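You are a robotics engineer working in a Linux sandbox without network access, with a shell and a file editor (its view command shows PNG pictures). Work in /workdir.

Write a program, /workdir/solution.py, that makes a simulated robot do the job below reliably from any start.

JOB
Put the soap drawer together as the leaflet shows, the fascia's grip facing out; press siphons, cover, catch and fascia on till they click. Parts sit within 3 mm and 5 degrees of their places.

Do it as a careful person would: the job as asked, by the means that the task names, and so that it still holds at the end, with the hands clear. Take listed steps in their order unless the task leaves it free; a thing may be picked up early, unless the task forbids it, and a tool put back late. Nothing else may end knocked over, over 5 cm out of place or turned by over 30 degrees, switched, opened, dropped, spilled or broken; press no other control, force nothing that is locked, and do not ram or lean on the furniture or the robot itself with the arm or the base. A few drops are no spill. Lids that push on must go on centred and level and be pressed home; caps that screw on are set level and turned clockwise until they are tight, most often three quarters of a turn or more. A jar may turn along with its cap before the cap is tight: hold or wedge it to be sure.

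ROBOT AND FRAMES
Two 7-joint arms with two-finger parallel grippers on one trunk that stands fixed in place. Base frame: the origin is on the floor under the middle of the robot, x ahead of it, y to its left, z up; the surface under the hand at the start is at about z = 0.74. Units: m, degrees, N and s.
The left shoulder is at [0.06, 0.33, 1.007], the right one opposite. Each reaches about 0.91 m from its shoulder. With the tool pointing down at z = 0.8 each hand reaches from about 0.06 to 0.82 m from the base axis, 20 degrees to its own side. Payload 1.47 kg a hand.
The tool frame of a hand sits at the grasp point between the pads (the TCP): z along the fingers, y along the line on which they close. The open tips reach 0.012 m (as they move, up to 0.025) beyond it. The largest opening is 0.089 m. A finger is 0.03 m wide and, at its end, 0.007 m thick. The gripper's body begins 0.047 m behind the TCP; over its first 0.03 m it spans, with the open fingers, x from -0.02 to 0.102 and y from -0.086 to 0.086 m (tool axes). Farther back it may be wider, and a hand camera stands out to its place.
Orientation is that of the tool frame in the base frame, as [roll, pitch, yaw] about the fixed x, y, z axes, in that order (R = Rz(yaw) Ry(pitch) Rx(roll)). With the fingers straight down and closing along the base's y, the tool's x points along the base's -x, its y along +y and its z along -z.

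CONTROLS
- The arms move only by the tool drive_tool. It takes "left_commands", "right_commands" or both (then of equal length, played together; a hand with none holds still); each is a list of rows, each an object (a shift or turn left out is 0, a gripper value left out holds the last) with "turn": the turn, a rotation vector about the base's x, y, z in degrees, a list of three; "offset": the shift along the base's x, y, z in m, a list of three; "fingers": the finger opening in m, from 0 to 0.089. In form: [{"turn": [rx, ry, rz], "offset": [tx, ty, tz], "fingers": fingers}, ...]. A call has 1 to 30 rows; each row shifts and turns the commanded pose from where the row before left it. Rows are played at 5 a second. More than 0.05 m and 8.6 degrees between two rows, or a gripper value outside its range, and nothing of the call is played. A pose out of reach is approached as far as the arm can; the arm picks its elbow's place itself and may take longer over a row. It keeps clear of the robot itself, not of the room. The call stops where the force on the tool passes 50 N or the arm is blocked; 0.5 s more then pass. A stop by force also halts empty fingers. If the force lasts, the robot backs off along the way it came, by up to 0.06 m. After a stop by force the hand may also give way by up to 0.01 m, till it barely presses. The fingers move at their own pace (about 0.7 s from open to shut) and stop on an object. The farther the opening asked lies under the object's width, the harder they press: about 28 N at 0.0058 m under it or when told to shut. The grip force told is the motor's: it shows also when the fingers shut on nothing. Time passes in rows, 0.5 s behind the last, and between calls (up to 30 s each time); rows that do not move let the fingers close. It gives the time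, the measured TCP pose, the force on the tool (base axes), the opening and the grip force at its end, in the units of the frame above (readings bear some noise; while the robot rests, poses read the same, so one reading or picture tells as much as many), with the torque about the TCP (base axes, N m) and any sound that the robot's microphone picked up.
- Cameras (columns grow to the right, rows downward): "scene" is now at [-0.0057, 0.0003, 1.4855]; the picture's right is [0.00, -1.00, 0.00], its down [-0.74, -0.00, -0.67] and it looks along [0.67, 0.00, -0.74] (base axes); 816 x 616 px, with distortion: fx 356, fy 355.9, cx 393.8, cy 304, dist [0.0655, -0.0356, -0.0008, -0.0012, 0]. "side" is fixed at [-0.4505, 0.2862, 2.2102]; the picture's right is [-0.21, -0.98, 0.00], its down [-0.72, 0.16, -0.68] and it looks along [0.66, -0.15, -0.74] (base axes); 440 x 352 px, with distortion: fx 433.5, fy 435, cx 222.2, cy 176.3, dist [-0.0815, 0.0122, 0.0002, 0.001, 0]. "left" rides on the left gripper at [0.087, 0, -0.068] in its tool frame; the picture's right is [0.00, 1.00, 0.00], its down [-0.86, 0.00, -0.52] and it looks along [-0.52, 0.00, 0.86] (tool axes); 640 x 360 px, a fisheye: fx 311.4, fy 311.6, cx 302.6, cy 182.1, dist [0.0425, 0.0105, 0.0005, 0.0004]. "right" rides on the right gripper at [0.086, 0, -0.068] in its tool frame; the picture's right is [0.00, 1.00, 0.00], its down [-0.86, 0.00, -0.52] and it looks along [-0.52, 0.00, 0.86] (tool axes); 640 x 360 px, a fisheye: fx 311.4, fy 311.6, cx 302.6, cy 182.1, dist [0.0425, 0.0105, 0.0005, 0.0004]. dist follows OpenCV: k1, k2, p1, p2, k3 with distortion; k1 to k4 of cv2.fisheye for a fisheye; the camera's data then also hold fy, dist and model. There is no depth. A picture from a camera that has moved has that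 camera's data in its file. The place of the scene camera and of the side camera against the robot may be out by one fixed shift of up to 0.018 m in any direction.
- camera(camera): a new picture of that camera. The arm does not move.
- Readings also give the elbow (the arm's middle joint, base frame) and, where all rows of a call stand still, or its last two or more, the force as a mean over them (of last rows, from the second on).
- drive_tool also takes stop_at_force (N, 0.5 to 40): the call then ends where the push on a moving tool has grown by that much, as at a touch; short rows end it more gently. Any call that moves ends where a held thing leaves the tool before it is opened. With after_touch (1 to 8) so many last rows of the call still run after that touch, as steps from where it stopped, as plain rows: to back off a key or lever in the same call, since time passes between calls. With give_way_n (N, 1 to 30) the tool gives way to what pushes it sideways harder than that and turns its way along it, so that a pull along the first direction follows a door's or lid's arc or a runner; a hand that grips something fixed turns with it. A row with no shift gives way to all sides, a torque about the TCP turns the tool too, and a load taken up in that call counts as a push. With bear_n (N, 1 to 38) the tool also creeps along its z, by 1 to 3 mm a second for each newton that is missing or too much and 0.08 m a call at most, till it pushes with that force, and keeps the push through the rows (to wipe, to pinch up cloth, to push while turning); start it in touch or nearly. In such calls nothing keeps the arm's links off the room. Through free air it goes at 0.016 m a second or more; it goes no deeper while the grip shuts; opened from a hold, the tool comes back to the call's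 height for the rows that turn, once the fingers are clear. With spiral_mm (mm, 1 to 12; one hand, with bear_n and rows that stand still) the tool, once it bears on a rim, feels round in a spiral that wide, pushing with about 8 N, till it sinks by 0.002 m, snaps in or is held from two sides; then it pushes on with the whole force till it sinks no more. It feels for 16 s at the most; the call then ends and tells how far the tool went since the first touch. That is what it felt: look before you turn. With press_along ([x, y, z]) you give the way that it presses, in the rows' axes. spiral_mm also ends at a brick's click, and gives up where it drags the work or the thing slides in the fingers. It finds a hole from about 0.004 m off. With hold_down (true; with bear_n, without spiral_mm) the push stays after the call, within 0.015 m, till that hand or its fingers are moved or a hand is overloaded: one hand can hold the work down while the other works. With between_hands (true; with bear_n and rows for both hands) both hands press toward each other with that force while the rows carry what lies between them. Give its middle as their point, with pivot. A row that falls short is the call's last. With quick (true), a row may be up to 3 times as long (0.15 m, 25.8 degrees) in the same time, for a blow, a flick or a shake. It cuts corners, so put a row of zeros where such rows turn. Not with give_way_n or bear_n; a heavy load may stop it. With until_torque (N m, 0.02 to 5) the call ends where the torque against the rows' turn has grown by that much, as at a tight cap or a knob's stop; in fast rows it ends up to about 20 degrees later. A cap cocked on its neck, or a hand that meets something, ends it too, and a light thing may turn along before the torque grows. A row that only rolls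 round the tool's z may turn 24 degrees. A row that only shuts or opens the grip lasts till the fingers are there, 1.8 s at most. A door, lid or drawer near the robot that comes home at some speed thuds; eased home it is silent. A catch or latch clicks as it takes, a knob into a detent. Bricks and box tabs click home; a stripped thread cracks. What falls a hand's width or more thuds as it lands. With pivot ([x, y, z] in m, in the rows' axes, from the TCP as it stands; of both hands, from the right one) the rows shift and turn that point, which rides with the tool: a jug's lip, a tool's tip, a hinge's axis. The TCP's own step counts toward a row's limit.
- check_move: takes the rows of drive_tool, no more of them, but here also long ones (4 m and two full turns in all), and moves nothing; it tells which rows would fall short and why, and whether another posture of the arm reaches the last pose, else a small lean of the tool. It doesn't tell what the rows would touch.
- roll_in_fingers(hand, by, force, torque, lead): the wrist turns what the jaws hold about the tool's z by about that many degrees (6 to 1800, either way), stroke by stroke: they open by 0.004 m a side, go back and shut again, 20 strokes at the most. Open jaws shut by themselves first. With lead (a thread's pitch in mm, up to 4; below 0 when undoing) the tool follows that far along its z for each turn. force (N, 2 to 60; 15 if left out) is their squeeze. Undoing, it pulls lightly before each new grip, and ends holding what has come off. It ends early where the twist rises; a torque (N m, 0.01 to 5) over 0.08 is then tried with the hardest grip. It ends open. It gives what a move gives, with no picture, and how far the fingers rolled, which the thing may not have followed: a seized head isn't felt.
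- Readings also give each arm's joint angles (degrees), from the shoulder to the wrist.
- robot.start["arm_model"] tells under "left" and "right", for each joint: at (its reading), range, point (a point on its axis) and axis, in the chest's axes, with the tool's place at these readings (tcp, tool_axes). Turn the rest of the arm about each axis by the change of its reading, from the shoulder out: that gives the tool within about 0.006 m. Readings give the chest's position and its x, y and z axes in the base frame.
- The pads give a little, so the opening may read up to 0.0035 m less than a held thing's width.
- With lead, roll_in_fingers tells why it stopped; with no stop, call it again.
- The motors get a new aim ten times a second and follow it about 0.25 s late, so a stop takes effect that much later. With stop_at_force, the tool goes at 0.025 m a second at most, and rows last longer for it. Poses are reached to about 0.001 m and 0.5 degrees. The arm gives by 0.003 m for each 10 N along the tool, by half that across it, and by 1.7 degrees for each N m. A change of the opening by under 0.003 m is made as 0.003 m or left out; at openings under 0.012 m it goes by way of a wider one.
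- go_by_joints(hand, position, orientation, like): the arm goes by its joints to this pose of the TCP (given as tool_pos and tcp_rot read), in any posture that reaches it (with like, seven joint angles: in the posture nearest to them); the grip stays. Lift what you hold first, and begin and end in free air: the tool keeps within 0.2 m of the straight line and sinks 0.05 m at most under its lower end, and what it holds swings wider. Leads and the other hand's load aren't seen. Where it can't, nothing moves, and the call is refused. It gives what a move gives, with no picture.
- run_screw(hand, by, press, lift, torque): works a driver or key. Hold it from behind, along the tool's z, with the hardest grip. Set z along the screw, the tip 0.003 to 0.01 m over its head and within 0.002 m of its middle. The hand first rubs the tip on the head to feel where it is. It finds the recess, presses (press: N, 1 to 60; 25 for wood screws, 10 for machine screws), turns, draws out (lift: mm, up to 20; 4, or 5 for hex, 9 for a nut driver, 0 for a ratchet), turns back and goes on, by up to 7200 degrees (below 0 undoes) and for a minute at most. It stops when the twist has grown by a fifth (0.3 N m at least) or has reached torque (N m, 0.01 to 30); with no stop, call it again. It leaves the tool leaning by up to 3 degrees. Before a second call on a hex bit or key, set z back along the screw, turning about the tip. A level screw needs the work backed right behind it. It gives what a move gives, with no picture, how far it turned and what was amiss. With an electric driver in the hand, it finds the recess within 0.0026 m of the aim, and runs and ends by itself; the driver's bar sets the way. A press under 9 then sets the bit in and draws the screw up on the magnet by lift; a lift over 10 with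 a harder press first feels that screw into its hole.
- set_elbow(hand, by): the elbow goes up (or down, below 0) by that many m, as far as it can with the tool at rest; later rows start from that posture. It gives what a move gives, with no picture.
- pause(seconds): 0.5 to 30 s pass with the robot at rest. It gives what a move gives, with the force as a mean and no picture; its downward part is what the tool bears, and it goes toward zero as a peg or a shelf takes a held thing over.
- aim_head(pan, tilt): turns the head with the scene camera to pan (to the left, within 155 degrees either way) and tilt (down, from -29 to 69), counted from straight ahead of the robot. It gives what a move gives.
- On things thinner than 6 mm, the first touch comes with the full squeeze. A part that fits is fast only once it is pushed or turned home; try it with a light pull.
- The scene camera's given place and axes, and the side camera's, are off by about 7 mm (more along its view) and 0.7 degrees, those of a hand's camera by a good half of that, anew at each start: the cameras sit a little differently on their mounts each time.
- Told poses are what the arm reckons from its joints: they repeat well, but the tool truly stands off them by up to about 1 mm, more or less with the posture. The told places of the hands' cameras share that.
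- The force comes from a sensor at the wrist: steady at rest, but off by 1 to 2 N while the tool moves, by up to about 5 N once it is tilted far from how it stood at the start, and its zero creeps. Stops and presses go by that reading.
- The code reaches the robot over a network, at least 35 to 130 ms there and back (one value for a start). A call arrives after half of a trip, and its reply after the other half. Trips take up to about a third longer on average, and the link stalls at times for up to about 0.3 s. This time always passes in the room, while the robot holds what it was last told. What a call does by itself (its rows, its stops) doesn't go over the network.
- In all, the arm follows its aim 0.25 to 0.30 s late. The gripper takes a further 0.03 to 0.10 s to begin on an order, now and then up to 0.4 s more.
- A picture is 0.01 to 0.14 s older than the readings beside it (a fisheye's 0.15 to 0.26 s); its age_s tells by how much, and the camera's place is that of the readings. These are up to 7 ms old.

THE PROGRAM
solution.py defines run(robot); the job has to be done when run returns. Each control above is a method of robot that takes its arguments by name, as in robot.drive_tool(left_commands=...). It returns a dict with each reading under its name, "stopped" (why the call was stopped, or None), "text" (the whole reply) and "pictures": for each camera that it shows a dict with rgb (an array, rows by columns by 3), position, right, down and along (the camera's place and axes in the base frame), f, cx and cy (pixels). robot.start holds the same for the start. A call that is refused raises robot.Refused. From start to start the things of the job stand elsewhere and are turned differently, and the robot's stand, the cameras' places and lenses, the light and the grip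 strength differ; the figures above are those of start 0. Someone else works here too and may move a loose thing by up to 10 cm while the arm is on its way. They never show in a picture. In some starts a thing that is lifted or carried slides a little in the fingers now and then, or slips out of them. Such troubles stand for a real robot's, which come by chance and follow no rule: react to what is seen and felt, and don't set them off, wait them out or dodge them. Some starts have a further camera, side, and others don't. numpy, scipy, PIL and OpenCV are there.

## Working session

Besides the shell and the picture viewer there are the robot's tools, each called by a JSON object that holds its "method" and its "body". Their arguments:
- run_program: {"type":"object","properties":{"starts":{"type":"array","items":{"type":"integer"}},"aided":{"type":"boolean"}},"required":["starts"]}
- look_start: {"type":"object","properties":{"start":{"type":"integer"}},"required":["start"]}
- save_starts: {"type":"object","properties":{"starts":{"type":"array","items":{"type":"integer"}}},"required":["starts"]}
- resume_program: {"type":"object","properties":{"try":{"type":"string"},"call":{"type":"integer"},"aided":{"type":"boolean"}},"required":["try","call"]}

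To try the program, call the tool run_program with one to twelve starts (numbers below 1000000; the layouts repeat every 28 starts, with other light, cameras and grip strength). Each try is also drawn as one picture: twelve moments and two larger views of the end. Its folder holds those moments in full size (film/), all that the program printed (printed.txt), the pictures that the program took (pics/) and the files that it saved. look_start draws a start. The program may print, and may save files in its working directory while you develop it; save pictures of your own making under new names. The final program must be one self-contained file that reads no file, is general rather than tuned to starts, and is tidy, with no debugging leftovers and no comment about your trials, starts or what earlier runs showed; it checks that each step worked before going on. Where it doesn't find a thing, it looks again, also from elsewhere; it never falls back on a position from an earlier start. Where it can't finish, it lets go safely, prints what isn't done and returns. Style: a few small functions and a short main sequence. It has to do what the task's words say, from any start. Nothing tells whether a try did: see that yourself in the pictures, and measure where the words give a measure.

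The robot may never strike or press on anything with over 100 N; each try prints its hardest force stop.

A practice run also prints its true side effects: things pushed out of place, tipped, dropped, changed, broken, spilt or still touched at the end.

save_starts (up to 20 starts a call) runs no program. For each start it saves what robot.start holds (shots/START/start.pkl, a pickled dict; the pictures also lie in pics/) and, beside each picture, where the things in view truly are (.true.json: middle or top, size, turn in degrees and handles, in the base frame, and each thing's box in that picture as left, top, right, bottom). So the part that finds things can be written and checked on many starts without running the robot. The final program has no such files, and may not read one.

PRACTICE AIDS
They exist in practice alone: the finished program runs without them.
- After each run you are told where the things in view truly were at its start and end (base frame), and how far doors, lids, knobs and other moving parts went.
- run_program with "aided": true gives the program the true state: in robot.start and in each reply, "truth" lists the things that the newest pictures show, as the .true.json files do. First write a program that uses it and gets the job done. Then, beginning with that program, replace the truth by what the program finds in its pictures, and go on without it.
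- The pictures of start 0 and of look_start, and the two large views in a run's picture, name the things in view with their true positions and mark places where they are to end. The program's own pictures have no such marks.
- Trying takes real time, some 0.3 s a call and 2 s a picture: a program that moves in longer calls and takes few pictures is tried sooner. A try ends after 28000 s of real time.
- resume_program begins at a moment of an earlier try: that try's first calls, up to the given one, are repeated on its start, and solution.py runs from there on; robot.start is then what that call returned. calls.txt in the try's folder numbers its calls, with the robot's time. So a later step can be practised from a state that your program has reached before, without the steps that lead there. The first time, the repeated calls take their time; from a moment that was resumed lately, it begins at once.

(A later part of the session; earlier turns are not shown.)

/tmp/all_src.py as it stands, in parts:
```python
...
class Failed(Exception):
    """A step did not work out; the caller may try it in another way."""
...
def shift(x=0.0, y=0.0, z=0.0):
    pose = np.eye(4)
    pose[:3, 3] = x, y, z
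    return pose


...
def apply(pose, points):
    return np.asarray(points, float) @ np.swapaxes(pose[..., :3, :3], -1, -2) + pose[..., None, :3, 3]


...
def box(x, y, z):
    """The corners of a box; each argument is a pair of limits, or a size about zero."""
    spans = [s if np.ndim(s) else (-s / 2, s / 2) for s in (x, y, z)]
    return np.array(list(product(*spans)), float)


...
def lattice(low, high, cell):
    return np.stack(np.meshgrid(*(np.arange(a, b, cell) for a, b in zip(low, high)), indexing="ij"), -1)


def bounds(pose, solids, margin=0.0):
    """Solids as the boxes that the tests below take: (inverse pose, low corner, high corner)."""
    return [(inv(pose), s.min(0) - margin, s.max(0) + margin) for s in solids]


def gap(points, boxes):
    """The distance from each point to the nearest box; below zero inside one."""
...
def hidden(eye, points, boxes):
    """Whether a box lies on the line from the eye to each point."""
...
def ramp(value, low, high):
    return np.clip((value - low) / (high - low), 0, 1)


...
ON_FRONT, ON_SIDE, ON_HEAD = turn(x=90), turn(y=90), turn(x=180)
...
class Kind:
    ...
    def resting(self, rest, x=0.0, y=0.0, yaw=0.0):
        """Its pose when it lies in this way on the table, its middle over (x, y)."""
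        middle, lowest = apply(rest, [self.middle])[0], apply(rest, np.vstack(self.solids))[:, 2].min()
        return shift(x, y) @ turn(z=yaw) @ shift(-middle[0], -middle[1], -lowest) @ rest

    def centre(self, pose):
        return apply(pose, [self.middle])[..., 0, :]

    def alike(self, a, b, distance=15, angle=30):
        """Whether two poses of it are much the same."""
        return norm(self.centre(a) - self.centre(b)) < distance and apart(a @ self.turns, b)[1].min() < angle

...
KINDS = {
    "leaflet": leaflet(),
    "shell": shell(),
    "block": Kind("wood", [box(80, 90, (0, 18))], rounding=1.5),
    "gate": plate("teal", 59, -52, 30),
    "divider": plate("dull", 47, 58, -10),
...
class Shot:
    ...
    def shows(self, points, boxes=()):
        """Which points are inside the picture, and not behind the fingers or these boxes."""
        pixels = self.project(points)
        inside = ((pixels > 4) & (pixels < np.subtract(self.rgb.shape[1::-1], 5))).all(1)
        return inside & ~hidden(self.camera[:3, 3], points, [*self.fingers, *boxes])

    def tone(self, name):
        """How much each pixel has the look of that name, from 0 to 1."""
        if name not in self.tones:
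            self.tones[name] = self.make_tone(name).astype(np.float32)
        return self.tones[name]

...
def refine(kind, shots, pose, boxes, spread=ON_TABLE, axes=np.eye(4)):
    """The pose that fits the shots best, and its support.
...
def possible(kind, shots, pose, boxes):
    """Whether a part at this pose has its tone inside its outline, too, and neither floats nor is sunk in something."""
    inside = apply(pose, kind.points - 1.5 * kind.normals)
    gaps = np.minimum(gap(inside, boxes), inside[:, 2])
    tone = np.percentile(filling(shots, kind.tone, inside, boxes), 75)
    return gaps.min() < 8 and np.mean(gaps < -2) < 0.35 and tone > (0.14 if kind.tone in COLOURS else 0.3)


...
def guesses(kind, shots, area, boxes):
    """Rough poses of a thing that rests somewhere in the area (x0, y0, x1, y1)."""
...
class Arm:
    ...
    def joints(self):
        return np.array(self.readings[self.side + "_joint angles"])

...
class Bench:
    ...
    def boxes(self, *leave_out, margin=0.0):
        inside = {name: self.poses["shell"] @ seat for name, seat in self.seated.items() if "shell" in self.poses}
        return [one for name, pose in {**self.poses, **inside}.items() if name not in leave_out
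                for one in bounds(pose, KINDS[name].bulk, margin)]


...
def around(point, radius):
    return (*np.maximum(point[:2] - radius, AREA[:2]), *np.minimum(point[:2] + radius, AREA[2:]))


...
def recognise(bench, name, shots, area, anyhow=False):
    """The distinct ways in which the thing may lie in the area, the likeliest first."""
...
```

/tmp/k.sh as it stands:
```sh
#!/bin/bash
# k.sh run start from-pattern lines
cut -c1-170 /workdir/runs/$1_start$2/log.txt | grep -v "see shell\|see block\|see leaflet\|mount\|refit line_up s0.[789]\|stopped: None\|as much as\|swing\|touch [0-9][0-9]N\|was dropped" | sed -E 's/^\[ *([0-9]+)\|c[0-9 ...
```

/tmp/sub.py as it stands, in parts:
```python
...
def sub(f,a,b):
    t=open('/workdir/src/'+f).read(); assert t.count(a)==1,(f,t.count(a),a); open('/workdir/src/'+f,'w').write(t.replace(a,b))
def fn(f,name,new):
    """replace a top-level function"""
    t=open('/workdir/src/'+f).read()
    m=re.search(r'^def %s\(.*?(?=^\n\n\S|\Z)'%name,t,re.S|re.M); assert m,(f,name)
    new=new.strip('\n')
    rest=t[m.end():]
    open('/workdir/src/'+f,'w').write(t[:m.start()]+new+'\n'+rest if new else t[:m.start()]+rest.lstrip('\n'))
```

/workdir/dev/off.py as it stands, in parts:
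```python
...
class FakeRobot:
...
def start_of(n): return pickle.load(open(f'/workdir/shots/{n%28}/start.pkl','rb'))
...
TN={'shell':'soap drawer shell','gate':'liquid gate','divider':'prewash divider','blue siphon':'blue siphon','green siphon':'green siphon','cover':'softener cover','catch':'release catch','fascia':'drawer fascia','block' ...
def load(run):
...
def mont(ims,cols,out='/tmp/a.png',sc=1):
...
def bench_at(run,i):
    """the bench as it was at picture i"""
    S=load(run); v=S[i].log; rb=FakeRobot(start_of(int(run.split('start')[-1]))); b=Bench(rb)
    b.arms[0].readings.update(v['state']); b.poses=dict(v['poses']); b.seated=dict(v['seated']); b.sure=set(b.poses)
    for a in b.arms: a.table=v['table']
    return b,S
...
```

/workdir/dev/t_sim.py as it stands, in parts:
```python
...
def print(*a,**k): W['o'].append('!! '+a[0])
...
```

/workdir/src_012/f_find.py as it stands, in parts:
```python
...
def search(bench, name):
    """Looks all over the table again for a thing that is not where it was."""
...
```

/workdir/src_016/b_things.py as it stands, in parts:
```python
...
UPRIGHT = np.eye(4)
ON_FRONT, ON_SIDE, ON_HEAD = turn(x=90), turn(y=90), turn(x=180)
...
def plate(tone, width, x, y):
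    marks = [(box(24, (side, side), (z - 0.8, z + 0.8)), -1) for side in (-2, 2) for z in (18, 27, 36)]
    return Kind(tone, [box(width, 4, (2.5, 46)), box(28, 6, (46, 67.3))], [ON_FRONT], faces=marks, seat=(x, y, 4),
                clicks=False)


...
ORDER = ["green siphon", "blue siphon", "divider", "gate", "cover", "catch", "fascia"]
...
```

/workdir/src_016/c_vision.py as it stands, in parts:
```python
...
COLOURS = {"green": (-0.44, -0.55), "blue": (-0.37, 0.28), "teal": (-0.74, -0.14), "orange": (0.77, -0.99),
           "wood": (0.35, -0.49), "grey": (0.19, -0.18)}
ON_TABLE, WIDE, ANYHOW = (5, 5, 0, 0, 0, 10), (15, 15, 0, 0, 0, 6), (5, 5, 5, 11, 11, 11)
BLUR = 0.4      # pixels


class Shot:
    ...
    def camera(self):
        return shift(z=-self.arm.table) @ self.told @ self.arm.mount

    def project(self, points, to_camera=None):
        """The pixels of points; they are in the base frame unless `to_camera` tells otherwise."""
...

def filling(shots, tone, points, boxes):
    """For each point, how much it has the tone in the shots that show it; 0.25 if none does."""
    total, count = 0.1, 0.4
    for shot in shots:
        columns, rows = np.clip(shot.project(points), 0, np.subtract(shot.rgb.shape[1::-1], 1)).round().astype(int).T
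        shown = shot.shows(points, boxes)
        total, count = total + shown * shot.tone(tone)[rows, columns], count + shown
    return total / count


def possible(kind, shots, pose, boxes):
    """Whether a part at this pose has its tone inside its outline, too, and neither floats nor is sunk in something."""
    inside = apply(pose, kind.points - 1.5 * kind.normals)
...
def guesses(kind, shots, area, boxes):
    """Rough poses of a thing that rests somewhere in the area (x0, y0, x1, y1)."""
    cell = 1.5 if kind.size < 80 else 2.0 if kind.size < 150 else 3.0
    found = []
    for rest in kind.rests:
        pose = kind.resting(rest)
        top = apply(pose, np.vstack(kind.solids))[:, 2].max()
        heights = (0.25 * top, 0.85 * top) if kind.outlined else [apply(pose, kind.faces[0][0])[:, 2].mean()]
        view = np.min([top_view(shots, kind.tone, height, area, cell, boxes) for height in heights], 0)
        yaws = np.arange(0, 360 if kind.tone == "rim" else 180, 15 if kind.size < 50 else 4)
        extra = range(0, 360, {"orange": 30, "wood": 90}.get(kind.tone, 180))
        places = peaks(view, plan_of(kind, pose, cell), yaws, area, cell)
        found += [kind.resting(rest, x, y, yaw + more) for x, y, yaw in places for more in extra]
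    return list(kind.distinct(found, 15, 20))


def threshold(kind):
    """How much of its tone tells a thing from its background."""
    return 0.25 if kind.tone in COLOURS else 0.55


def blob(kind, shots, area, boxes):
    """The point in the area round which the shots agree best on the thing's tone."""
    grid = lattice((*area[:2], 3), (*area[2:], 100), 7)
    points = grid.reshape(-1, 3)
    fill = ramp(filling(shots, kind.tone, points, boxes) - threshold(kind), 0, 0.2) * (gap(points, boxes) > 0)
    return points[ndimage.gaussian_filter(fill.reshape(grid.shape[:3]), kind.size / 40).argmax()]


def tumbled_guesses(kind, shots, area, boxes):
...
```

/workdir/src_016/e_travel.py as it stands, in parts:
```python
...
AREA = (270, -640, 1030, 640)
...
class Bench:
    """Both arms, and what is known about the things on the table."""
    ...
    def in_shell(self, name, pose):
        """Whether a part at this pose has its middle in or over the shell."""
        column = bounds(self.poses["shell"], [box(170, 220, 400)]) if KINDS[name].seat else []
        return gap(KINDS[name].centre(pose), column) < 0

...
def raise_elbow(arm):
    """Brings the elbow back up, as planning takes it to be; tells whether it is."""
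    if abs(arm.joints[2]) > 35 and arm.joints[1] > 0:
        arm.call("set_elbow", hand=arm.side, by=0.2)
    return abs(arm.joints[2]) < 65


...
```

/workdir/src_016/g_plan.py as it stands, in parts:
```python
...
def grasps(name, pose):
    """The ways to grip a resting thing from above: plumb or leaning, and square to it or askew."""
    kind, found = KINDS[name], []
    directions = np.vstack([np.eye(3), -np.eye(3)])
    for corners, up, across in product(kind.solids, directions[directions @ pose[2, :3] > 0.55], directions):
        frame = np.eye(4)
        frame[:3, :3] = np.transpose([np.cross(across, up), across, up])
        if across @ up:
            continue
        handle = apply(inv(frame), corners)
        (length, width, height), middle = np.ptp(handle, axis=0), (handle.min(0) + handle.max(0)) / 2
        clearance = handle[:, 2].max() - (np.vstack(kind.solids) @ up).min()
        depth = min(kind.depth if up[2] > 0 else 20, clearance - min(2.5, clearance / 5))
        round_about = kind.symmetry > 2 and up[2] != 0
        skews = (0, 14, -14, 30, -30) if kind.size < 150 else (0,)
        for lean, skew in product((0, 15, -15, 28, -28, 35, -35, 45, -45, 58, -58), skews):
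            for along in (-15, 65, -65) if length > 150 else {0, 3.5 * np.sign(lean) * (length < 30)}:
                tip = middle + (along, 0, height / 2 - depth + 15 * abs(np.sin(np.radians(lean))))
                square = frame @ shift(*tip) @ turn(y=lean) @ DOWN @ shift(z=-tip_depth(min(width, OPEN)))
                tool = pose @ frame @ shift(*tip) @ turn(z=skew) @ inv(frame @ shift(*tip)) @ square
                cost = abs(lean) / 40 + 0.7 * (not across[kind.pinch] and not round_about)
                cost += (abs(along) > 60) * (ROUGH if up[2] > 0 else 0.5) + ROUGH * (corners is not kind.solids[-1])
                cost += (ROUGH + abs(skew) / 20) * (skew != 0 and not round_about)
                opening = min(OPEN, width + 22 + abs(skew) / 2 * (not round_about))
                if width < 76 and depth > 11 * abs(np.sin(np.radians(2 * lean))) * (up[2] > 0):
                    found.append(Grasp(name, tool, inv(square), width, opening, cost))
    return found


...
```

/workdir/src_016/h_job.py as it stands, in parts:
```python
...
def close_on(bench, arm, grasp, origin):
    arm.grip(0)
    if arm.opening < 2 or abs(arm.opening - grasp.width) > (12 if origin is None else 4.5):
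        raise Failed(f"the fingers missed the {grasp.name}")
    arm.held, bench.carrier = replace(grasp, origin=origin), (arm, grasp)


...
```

View /tmp/a.png

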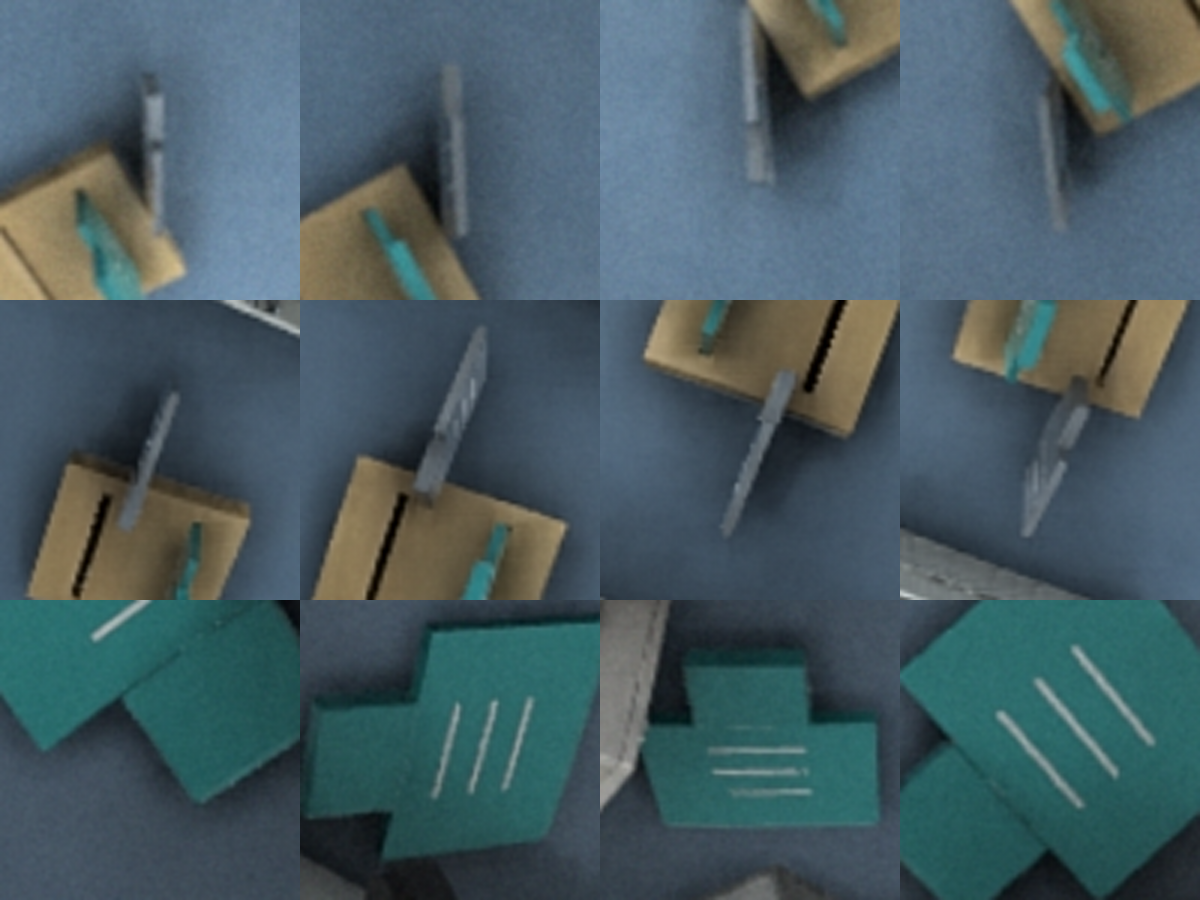

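```bash
cd /workdir/dev; cat > /tmp/t.py <<'E'
exec(open('/workdir/dev/off.py').read())
b,S=bench_at('016_start110',58); k=KINDS['gate']; b.poses.pop('gate',None)
T=k.resting(ON_FRONT,707,86,-132)
for ids in ((57,),(57,58),(57,58,59)):
    shots=[S[i] for i in ids]; tgt=k.centre(S[57].log['poses']['gate']); area=around(tgt,120+k.size/2); boxes=b.boxes('gate',margin=1)
    G=guesses(k,shots,area,boxes); print(tgt.round(),np.round(area),[(k.centre(g).round(),) for g in G])
    for g in G:
        p,s=refine(k,shots,g,boxes); print('  ',round(s,2),k.centre(p).round(),possible(k,shots,p,boxes))
    print([s.shows(apply(T,k.points),boxes).mean() for s in shots])
ims=[]
for run,c,ids in (('016_start113',(523,235,23),(35,36,37,38)),('016_start115',(602,213,28),(41,42,43,44))):
    S=load(run)
    for t in ('dull','grey'): ims+=[255*S[i].tone(t) for i in ids[:2]]
mont(ims,2,sc=0.8)
E
python3 - < /tmp/t.py
```

```text
[653. 171.   3.] [500.  18. 805. 323.] [(array([709., 113.,   3.]),), (array([709., 113.,   3.]),)]
   0.04 [711. 115.   3.] True
   0.02 [710. 114.   3.] True
[np.float64(0.3375)]
[653. 171.   3.] [500.  18. 805. 323.] [(array([715.,  80.,   3.]),), (array([715.,  80.,   3.]),)]
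   0.17 [711.  79.   3.] True
   0.13 [714.  80.   3.] True
[np.float64(0.3375), np.float64(0.95)]
[653. 171.   3.] [500.  18. 805. 323.] [(array([712.,  80.,   3.]),), (array([712.,  80.,   3.]),)]
   0.19 [709.  79.   3.] True
   0.14 [714.  81.   3.] True
[np.float64(0.3375), np.float64(0.95), np.float64(0.975)]
```

View /tmp/a.png

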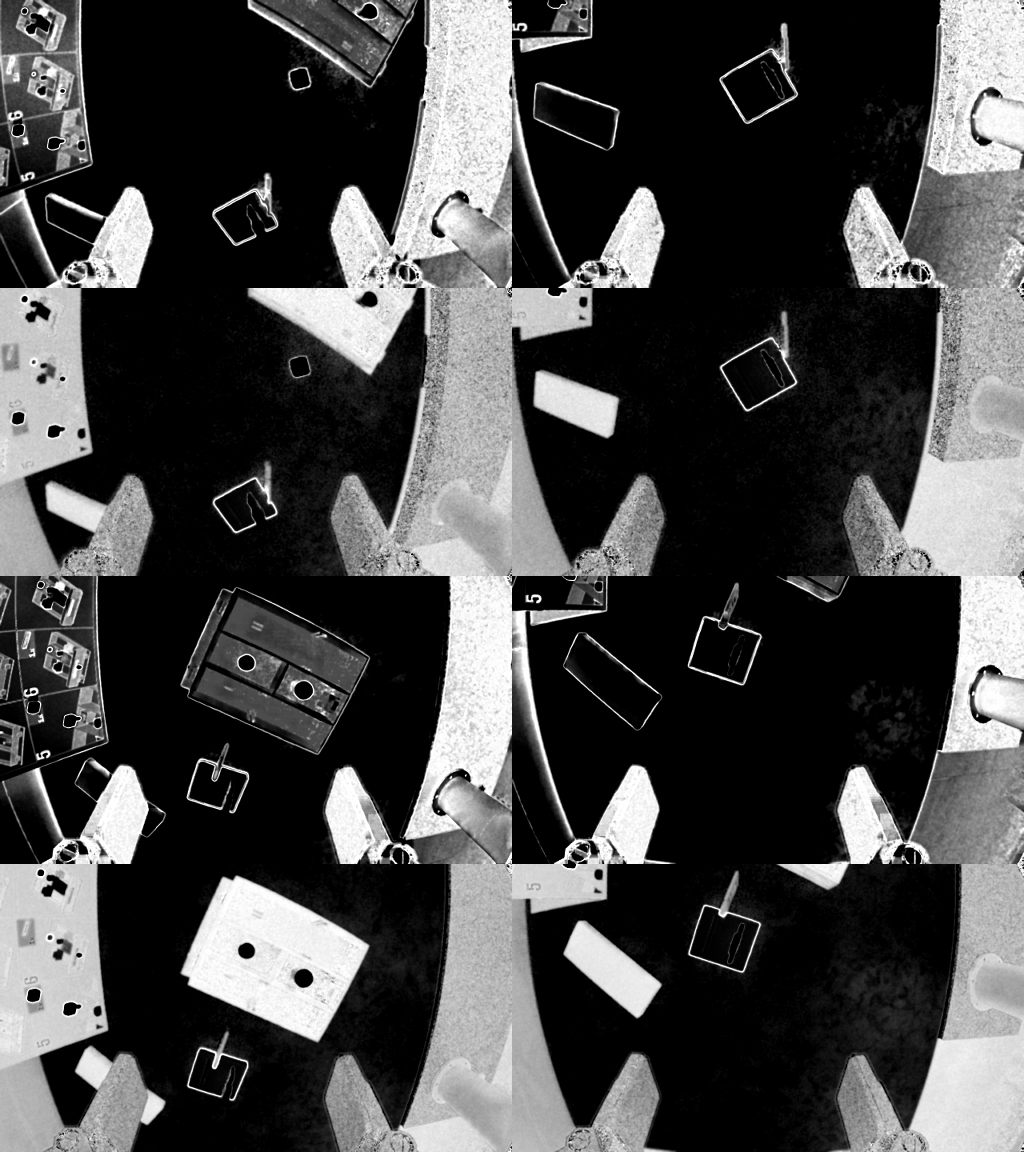

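```bash
cd /workdir; for f in 110 111 114; do python3 - $f <<'E'
import re,sys
t=open('/workdir/runs/016_start%s/replies.txt'%sys.argv[1]).read()
B=re.split(r'^#(?=\d+ )',t,flags=re.M)[1:]
lo,hi={'110':(1070,1081),'111':(699,725),'114':(802,822)}[sys.argv[1]]
for b in B:
    c=re.search(r'clock: ([\d.]+)',b); side=b.split()[1]
    if c and lo<=float(c[1])<=hi:
        g=lambda k:(re.search(side+'_'+k+r': (.*)',b) or [0,''])[1]
        print(c[1],b.split('\n')[0][:60],g('tool_pos'),g('tcp_rot'),g('width'),g('grip_force'),g('wrist_force'))
print()
E
done; grep -h -B3 -A3 "left the tool" runs/016_start110/replies.txt | grep -i "left the tool" | sort | uniq -c
```

```text
1070.9 522 right drive_tool {'right_commands': 8, 'stop_at_force':  [0.3916, 0.034, 0.7698] [179.9, 28.0, 119.7] 0.0504 0.1 [-0.3, 0.0, -0.2]
1072.7 523 right drive_tool {'right_commands': 7, 'stop_at_force':  [0.3919, 0.0341, 0.7673] [179.9, 28.0, 119.7] 0.0504 0.1 [0.0, -0.2, 0.2]
1073.7 524 right drive_tool {'right_commands': 2} [0.3908, 0.035, 0.7694] [179.9, 28.0, 119.7] 0.0504 0.1 [-0.2, -0.2, -0.2]
1074.9 525 right drive_tool {'right_commands': 1} [0.3909, 0.0347, 0.7693] [179.9, 28.0, 119.7] 0.028 27.6 [0.1, -0.2, -0.1]
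1076.4 526 right drive_tool {'right_commands': 4} [0.391, 0.0346, 0.7944] [179.9, 28.0, 119.7] 0.028 27.4 [-0.4, -0.3, -0.5]

699.6 347 right drive_tool {'right_commands': 8, 'stop_at_force':  [0.5456, -0.2192, 0.7666] [179.9, -35.3, -109.4] 0.0495 0.0 [0.3, -0.4, 0.7]
700.6 348 right drive_tool {'right_commands': 2} [0.5463, -0.2172, 0.7689] [179.9, -35.2, -109.4] 0.0495 0.1 [0.2, -0.5, 0.2]
701.8 349 right drive_tool {'right_commands': 1} [0.5457, -0.2175, 0.7684] [179.9, -35.2, -109.4] 0.0279 28.0 [0.0, -0.4, 0.0]
703.2 350 right drive_tool {'right_commands': 4} [0.5458, -0.2179, 0.7931] [179.9, -35.2, -109.4] 0.0279 28.2 [0.0, -0.3, 0.1]
704.5 351 right set_elbow {'hand': 'right', 'by': 0.2} [0.546, -0.2175, 0.793] [179.8, -34.9, -109.2] 0.0279 27.5 [0.3, -0.6, 0.5]
711.3 353 right drive_tool {'right_commands': 30} [0.5097, -0.0724, 0.8816] [136.8, 24.0, 43.1] 0.0279 27.6 [0.1, -0.2, 0.2]
714.9 354 right drive_tool {'right_commands': 15} [0.4796, -0.0036, 0.8772] [179.9, 54.8, 124.6] 0.0279 27.6 [-0.1, -0.3, 0.1]
716.0 355 right pause {'seconds': 0.5} [0.4797, -0.0035, 0.8773] [179.8, 54.8, 124.5] 0.0279 28.5 [0.0, -0.4, 0.1]
717.8 357 right drive_tool {'right_commands': 3} [0.4805, -0.0037, 0.8755] [-178.7, 53.7, 127.5] 0.0279 27.8 [0.0, -0.4, 0.1]
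721.0 358 right drive_tool {'right_commands': 13, 'stop_at_force': [0.4807, -0.0037, 0.8268] [-177.8, 53.5, 127.7] 0.0279 28.2 [0.0, -0.3, 0.2]
723.9 359 right drive_tool {'right_commands': 12, 'stop_at_force': [0.4805, -0.0022, 0.8203] [-178.4, 53.9, 127.1] 0.0279 27.5 [0.3, -0.6, 0.9]
724.9 360 right drive_tool {'right_commands': 1} [0.4805, -0.0023, 0.8202] [-178.3, 53.9, 127.1] 0.0375 0.1 [0.0, -0.5, 0.1]

803.2 415 left drive_tool {'left_commands': 7, 'stop_at_force': 3} [0.6365, 0.3939, 0.767] [179.9, -45.1, 79.7] 0.0496 0.1 [0.7, 0.5, -1.3]
804.1 416 left drive_tool {'left_commands': 2} [0.6368, 0.393, 0.7684] [-179.5, -45.0, 79.3] 0.0496 0.1 [0.9, 0.6, -1.9]
805.3 417 left drive_tool {'left_commands': 1} [0.6369, 0.3929, 0.7686] [-179.6, -45.1, 79.3] 0.0275 28.6 [1.3, 0.7, -0.2]
806.7 418 left drive_tool {'left_commands': 4} [0.636, 0.3927, 0.793] [-179.5, -45.0, 79.3] 0.0275 28.0 [0.8, 0.6, -1.8]
812.9 420 left drive_tool {'left_commands': 27} [0.4425, 0.2743, 0.8806] [179.9, 44.8, 5.2] 0.0275 28.1 [0.8, -1.8, 0.9]
813.9 421 left pause {'seconds': 0.5} [0.4425, 0.2743, 0.8804] [179.9, 44.8, 5.2] 0.0275 27.5 [0.8, -1.7, 1.0]
815.8 423 left drive_tool {'left_commands': 3} [0.441, 0.2744, 0.8793] [178.8, 44.9, 4.1] 0.0275 27.7 [1.2, -1.5, 0.9]
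819.0 424 left drive_tool {'left_commands': 13, 'stop_at_force': 7 [0.441, 0.2745, 0.8304] [178.7, 44.5, 4.0] 0.0275 27.6 [0.8, -1.7, 0.9]
821.5 425 left drive_tool {'left_commands': 11, 'stop_at_force': 5 [0.4414, 0.2744, 0.8243] [178.7, 44.5, 4.0] 0.0275 27.9 [0.8, -1.7, 1.2]
```

```bash
cd /workdir; cat > /tmp/e.py <<'E'
exec(open('/tmp/sub.py').read())
sub('e_travel.py','''    """Brings the elbow back up, as planning takes it to be; tells whether it is."""''','''    """Brings the elbow back up; tells whether the arm's posture is as planning takes it to be."""''')
sub('e_travel.py','''    return abs(arm.joints[2]) < 65
''','''    return abs(arm.joints[2]) < 65 and abs(arm.joints[4]) < 125
''')
sub('g_plan.py','''        skews = (0, 14, -14, 30, -30) if kind.size < 150 else (0,)
        for lean, skew in product((0, 15, -15, 28, -28, 35, -35, 45, -45, 58, -58), skews):
''','''        skews = (0, 14, -14, 30, -30) if kind.size < 150 and clearance > 8 else (0,)
        for lean, skew in product((0, 15, -15, 28, -28, 35, -35, 45, -45, *(58, -58) * int(clearance > 8)), skews):
''')
sub('h_job.py','''        raise Failed(f"the fingers missed the {grasp.name}")''','''        bench.shunned.append(arm.pose)
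        raise Failed(f"the fingers missed the {grasp.name}")''')
sub('b_things.py','''[ON_FRONT], faces=marks, seat=(x, y, 4),
                clicks=False)''','''[ON_FRONT, ON_SIDE], faces=marks,
                seat=(x, y, 4), clicks=False)''')
sub('c_vision.py','''360 if kind.tone == "rim" else 180''','''360 if kind.faces else 180''')
fn('c_vision.py','blob','''
def blob(kind, shots, area, boxes, bare=False):
    """The point in the area round which the shots agree best on the thing's tone; if bare, against bare table only."""
    grid = lattice((*area[:2], 3), (*area[2:], 100), 7)
    points = grid.reshape(-1, 3)
    fill = ramp(filling(shots, kind.tone, points, boxes, bare) - threshold(kind), 0, 0.2) * (gap(points, boxes) > 0)
    return points[ndimage.gaussian_filter(fill.reshape(grid.shape[:3]), kind.size / 40).argmax()]
''')
fn('c_vision.py','filling','''
def filling(shots, tone, points, boxes, bare=False):
    """For each point, how much it has the tone in the shots that show it; 0.25 if none does."""
    total, count = 0.1, 0.4
    for shot in shots:
        columns, rows = np.clip(shot.project(points), 0, np.subtract(shot.rgb.shape[1::-1], 1)).round().astype(int).T
        eye = shot.camera[:3, 3]
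        ends = eye + (points - eye) * eye[2] / (eye[2] - points[:, 2:]) if bare else points
        shown = shot.shows(ends, boxes) & (~np.bool_(bare) | (gap(ends, TABLE_TOP) < 0))
        total, count = total + shown * shot.tone(tone)[rows, columns], count + shown
    return total / count
''')
sub('c_vision.py','''BLUR = 0.4      # pixels
''','''BLUR = 0.4      # pixels
TABLE_TOP = bounds(UPRIGHT, [box((250, 1030), 1280, 2)])
''')
E
python3 /tmp/e.py; cd dev; cat > /tmp/t.py <<'E'
exec(open('/workdir/dev/off.py').read())
import os
tl=lambda p:np.degrees(np.arccos(np.clip(p[2,2],-1,1)))
for d in sorted(glob.glob('/workdir/runs/01[2356]_*')):
    L=open(d+'/log.txt').read()
    if L.count('SURVEY')<2 or not os.path.exists(d+'/log.pkl'): continue
    S=load(d); sv=[i for i,s in enumerate(S) if s.tag=='survey']; groups=[sv[k:k+4] for k in range(0,len(sv),4)][1:3]
    for g in groups:
        if len(g)<4 or g[-1]+1>=len(S): continue
        b=Bench(FakeRobot(start_of(int(d.split('start')[1])))); v=S[g[-1]+1].log; b.poses=dict(v['poses']); b.seated=dict(v['seated'])
        if 'shell' not in b.poses: continue
        name=[n for n in ORDER if n not in b.seated][0]; k=KINDS[name]; shots=[S[i] for i in g]; b.poses.pop(name,None)
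        o=[o for s in shots for o in s.log['truth'] or [] if o['name']==TN[name]]
        if not o: continue
        c=np.array(o[-1]['centre'])*1000-(0,0,740)
        R=recognise(b,name,shots,AREA)
        print(d[-12:],g[0],name,c.round(),'t%d'%o[-1]['tilt'],'IN' if b.in_shell(name,shift(*c-k.middle)) else '','| plain',R and 's%.2f d%.0f t%.0f'%(R[0].support,norm(k.centre(R[0].pose)-c),tl(R[0].pose)),'| blob',[int(norm((blob(k,shots,AREA,b.boxes(name,margin=m),bare)-c)[:2])) for m,bare in((0,False),(0,True),(3,True))],flush=True)
E
time python3 - < /tmp/t.py
```

```text
015_start101 76 gate [533. 138.  30.] t42 IN | plain s0.24 d27 t90 | blob [11, 821, 821]
015_start101 80 gate [533. 138.  30.] t42 IN | plain [] | blob [13, 821, 821]
015_start105 35 blue siphon [650.  64.  10.] t90  | plain s0.72 d1 t90 | blob [14, 19, 19]
015_start106 58 cover [ 457. -157.   70.] t30 IN | plain [] | blob [604, 604, 604]
015_start106 65 cover [ 457. -157.   70.] t30 IN | plain [] | blob [20, 26, 281]
015_start107 77 divider [ 378. -135.    3.] t88  | plain s0.64 d2 t90 | blob [671, 20, 20]
016_start109 26 green siphon [ 554. -359.   12.] t90  | plain s0.74 d2 t90 | blob [3, 3, 3]
016_start109 51 divider [619. 133.  23.] t90  | plain s0.60 d2 t90 | blob [350, 290, 95]
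016_start110 30 blue siphon [452. 278.  10.] t90  | plain s0.82 d2 t90 | blob [1, 1, 1]
016_start111 38 divider [531.  -5.  54.] t90 IN | plain [] | blob [630, 240, 808]
016_start111 45 divider [531.  -5.  54.] t90 IN | plain s0.39 d415 t90 | blob [601, 311, 352]
016_start113 35 divider [523. 235.  23.] t90  | plain s0.43 d5 t90 | blob [702, 15, 834]
016_start113 45 divider [523. 235.  23.] t90  | plain s0.41 d2 t90 | blob [702, 15, 7]
Still running in the background as job /tmp/bash_jobs.1000/276b618fc195 (pid 6787).
```

```bash
tail -n +14 /tmp/bash_jobs.1000/276b618fc195/stdout; tail -4 /tmp/bash_jobs.1000/276b618fc195/stderr; cd /workdir;  /tmp/k.sh 016 111 "DROPPED div" 400 | grep -v "hold \|refit\|see \(gate\|cover\|fascia\|catch\)" | cut -c1-150 | head -24
```

```text
016_start115 41 divider [602. 213.  28.] t80  | plain [] | blob [636, 62, 257]
016_start115 51 divider [602. 213.  28.] t80  | plain [] | blob [626, 582, 587]

real	10m43.976s
user	16m25.396s
sys	0m5.668s
385 p32 DROPPED divider (503.1 -6.5 159.9 | -180.0 0.2 51.2)
404 p35 see divider [] true(531 -5 54 y-146 t90)
415 p36 see divider [] true(531 -5 54 y-146 t90)
422 p37 see ANY divider [] true(531 -5 54 y-146 t90)
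422 p37 SURVEY 90
458 p41 see divider [] true(531 -5 54 y-146 t90)
495 p42 see divider [] true(531 -5 54 y-146 t90)
498 p43 see divider [] true(531 -5 54 y-146 t90)
502 p44 see ANY divider [] true(531 -5 54 y-146 t90)
502 p44 SURVEY -90
545 p48 see divider [] true(531 -5 54 y-146 t90)
545 p48 LOCATE failed divider False true(531 -5 54 y-146 t90)
545 p48 TIP right (503.8 -84.0 49.3 | -140.7 -24.0 63.5) (351.5 -440.2 67.3 | -139.1 20.7 112.2) (480.9 -216.0 131.1 | 90.0 -30.0 90.0)
621 p49 touch 3N True z 49.6 left 3.3 SNAP
624 p49 SURVEY 90
649 p53 see divider s0.71/0.71 t90 (531.4 -256.2 3) y161 sure true(532 -257 3 y161 t88)
683 p54 see divider s0.73/0.73 t90 (531.8 -255.6 3) y161 sure true(532 -257 3 y161 t88)
683 p54 INSERT divider r c2.2 lean 35>55 w28 g0.9 at(496,-25)
700 p55 touch 3N True z 26.6 left 3.5 SNAP
724 p56 touch 5N True z 80.3 from goal [ 0.2 0.9 -0.2] 
728 p57 DONE divider DOUBT true(496 -24 38 y36 t0) true(542 11 26 y-145 t0)
733 p58 SITS divider True true(496 -24 38 y36 t0) true(542 11 26 y-145 t0)
742 p59 INSERT gate l c0.4 lean 0>0 w28 g0.0 at(608,7)
768 p61 touch 5N True z 81.9 from goal [ 0. 0.1 -0.4] 
```

```bash
cd /workdir/dev; cat > /tmp/t.py <<'E'
exec(open('/workdir/dev/off.py').read())
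ims=[]
for run,g,c in (('016_start109',51,(619,133)),('016_start115',41,(602,213)),('016_start115',51,(602,213)),('016_start113',35,(523,235))):
    b,S=bench_at(run,g+4); b.poses.pop('divider',None); shots=S[g:g+4]; k=KINDS['divider']; boxes=b.boxes('divider',margin=2)
    grid = lattice((*AREA[:2], 3), (*AREA[2:], 100), 7); P=grid.reshape(-1,3)
    f=filling(shots,k.tone,P,boxes,True).reshape(grid.shape[:3]); ok=(gap(P,boxes)>0).reshape(grid.shape[:3])
    im=np.dstack([(f*ok)[...,:5].max(2),(f*ok)[...,5:].max(2),ok[...,0]*0.25])*255
    im=cv2.resize(np.float32(im),None,fx=3,fy=3,interpolation=cv2.INTER_NEAREST); cv2.circle(im,(int((c[1]+640)/7*3),int((c[0]-270)/7*3)),22,(255,255,255),1); ims.append(im)
mont(ims,2)
E
time python3 - < /tmp/t.py
```

```text
real	0m49.957s
user	1m18.785s
sys	0m1.296s
```

View /tmp/a.png

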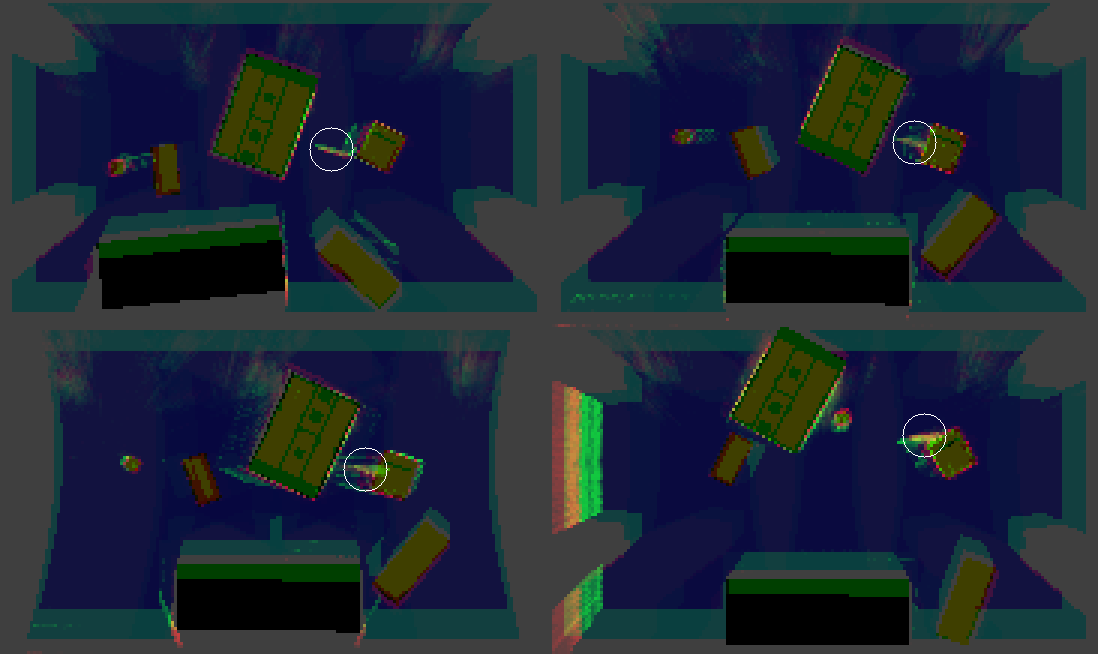

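```bash
cd /workdir/dev; cat > /tmp/t.py <<'E'
exec(open('/workdir/dev/off.py').read())
tl=lambda p:np.degrees(np.arccos(np.clip(p[2,2],-1,1)))
ims=[]; _blob=blob
for run,g,c in (('016_start115',38,(602,213,28)),('016_start111',35,(531,-5,54)),('016_start109',48,(619,133,23))):
    b,S=bench_at(run,g); k=KINDS['divider']; tgt=k.centre(b.poses.pop('divider')); shots=S[g:g+3]; boxes=b.boxes('divider',margin=1)
    area=around(tgt,120+k.size/2); print(run,tgt.round(),[_blob(k,shots,area,boxes,bare).round() for bare in (False,True)])
    blob=lambda *a:np.array(c,float)
    R=recognise(b,'divider',shots,area,True); print('  given centre',[('s%.2f d%.0f t%.0f'%(o.support,norm(k.centre(o.pose)-c),tl(o.pose))) for o in R[:3]])
    ims+=[s.rgb for s in shots]
mont(ims,3,sc=0.66)
E
time python3 - < /tmp/t.py
```

```text
016_start115 [569. 155.   3.] [array([416.,  65.,  94.]), array([605., 212.,  24.])]Traceback (most recent call last):
  File "<stdin>", line 8, in <module>
  File "/tmp/all_src.py", line 1006, in recognise
    trusted = name in bench.sure and kind.alike(pose, bench.poses[name], 150 if name == "shell" else 15)
                                                      ~~~~~~~~~~~^^^^^^
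KeyError: 'divider'

real	0m16.584s
user	0m18.697s
sys	0m0.665s
```

View /tmp/a.png

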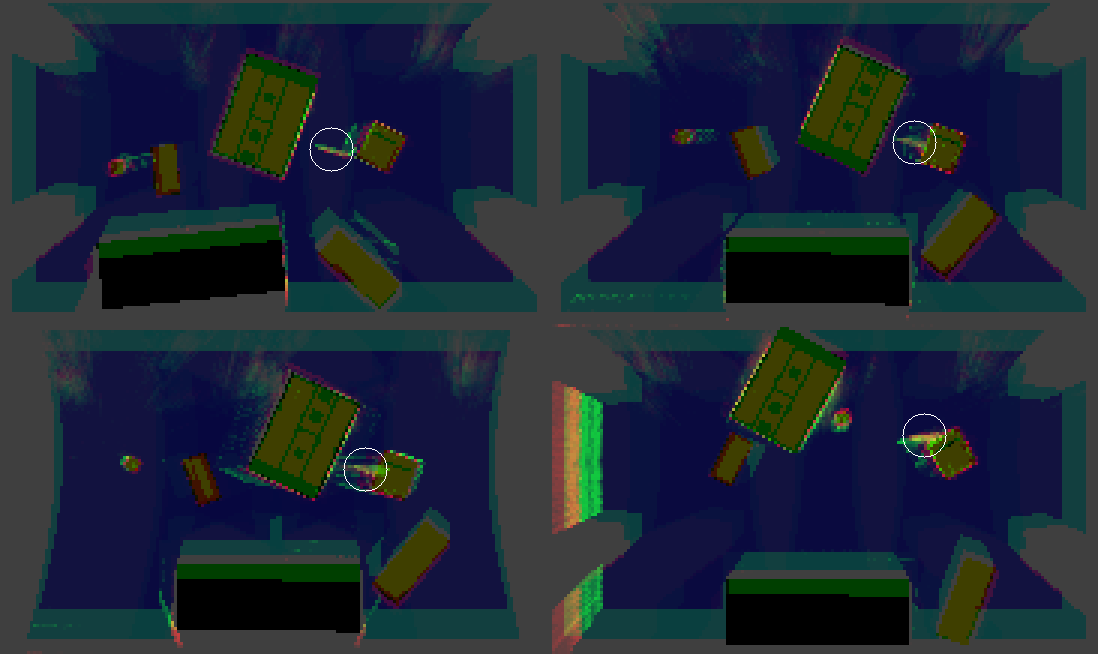

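```bash
cd /workdir/dev; sed -i "s/tgt=k.centre(b.poses.pop('divider'));/tgt=k.centre(b.poses.pop('divider')); b.sure.discard('divider');/" /tmp/t.py; time python3 - < /tmp/t.py
```

```text
016_start115 [569. 155.   3.] [array([416.,  65.,  94.]), array([605., 212.,  24.])]
  given centre ['s0.56 d3 t81', 's0.39 d11 t145', 's0.38 d3 t108']
016_start111 [503.  -6.   3.] [array([ 351., -117.,   94.]), array([484., 142.,  66.])]
  given centre ['s0.59 d1 t90']
016_start109 [576.  18.   3.] [array([444., -51.,  94.]), array([633., 138.,   3.])]
  given centre ['s0.56 d2 t90', 's0.51 d5 t89', 's0.36 d13 t156']
real	1m6.265s
user	1m15.400s
sys	0m1.269s
```

View /tmp/a.png

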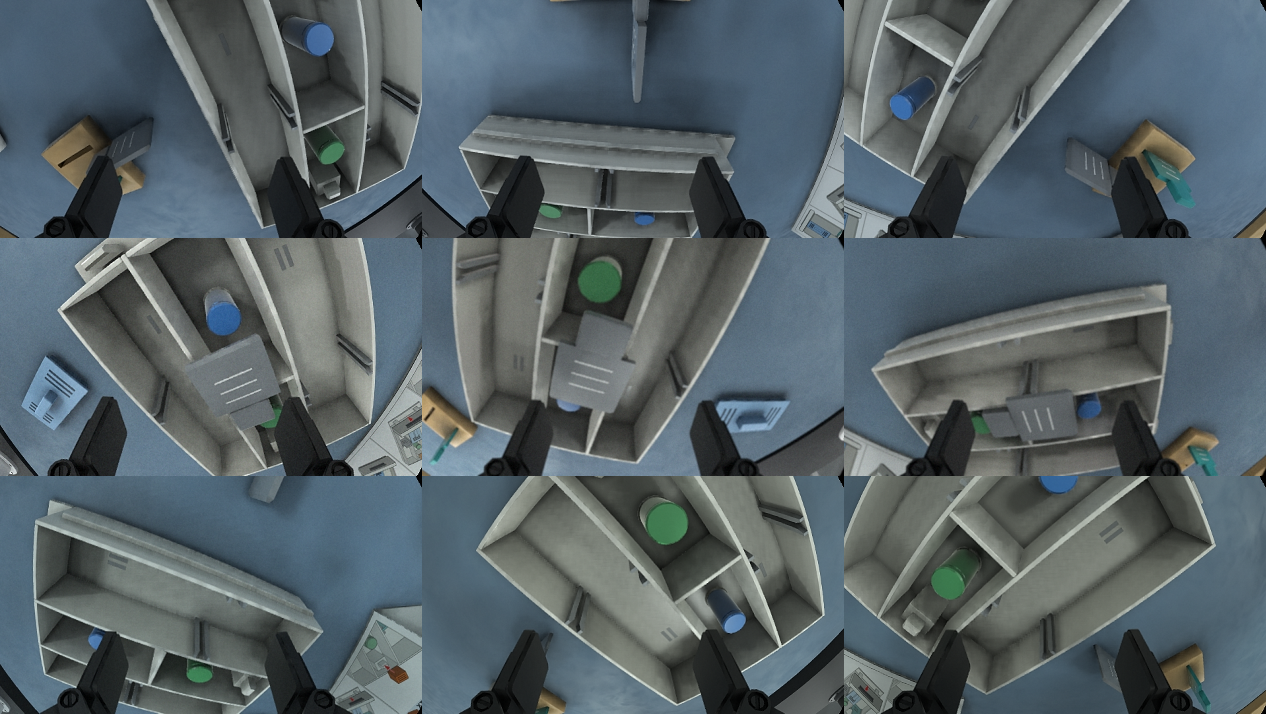

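```bash
cd /workdir; cat > /tmp/e.py <<'E'
exec(open('/tmp/sub.py').read())
fn('c_vision.py','blob','''
def blob(kind, shots, area, boxes):
    """The point in the area round which the shots agree best on the thing's tone."""
    grid = lattice((*area[:2], 3), (*area[2:], 100), 7)
    points = grid.reshape(-1, 3)
    fill = ramp(filling(shots, kind.tone, points, boxes) - threshold(kind), 0, 0.2) * (gap(points, boxes) > 0)
    return points[ndimage.gaussian_filter(fill.reshape(grid.shape[:3]), kind.size / 40).argmax()]
''')
fn('c_vision.py','filling','''
def filling(shots, tone, points, boxes):
    """For each point, how much it has the tone in the shots that show it against the table; 0.25 if none does."""
    total, count = 0.1, 0.4
    for shot in shots:
        columns, rows = np.clip(shot.project(points), 0, np.subtract(shot.rgb.shape[1::-1], 1)).round().astype(int).T
        shown = shot.shows(points, boxes)
        if tone not in COLOURS:
            shown &= hidden(points, points + 9 * (points - shot.camera[:3, 3]), TABLE_TOP)
        total, count = total + shown * shot.tone(tone)[rows, columns], count + shown
    return total / count
''')
sub('c_vision.py','box((250, 1030), 1280, 2)','box((250, 1030), 1160, (-9, 0))')
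sub('f_find.py','''            trusted = name in bench.sure and kind.alike(''','''            trusted = name in bench.sure & {*bench.poses} and kind.alike(''')
E
python3 /tmp/e.py; cd dev; cat > /tmp/t.py <<'E'
exec(open('/workdir/dev/off.py').read())
tl=lambda p:np.degrees(np.arccos(np.clip(p[2,2],-1,1)))
for run,g,c in (('016_start115',38,(602,213,28)),('016_start111',35,(531,-5,54)),('016_start111',42,(531,-5,54)),('016_start109',48,(619,133,23)),('015_start96',54,(450,62,70)),('015_start105',82,(734,364,15))):
    b,S=bench_at(run,g); k=KINDS['divider']; b.poses.pop('divider',None); b.sure.discard('divider'); shots=S[g:g+3]; boxes=b.boxes('divider',margin=1)
    t=shots[0].tool; tgt=t[:3,3]+t[:3,2]*86
    area=around(tgt,120+k.size/2); print(run,tgt.round(),'blob off by',(blob(k,shots,area,boxes)-c).round())
for run,g,c in (('016_start109',51,(619,133,23)),('016_start115',41,(602,213,28)),('016_start113',35,(523,235,23)),('015_start107',77,(378,-135,3)),('016_start111',38,(531,-5,54))):
    b,S=bench_at(run,g+4); b.poses.pop('divider',None); print(run,'survey blob off',(blob(k,S[g:g+4],AREA,b.boxes('divider'))-c).round())
E
time python3 - < /tmp/t.py
```

```text
016_start115 [568. 155.   3.] blob off by [ 3. -0.  3.]
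016_start111 [504.  -6.   2.] blob off by [-5. 14. -9.]
016_start111 [ 937. -389.  145.] blob off by [ 310. -354.   40.]
016_start109 [576.  18.   3.] blob off by [ 15.   6. -20.]
015_start96 [447.  56.  38.] blob off by [-1. -4. -4.]
015_start105 [698. 347.   4.] blob off by [  8.  -1. -12.]
016_start109 survey blob off [ 274 -115  -20]
016_start115 survey blob off [ 291 -447   38]
016_start113 survey blob off [ 321 -182   64]
015_start107 survey blob off [-3 20  0]
016_start111 survey blob off [ 5 -5 12]
real	1m17.535s
user	1m54.994s
sys	0m2.366s
```

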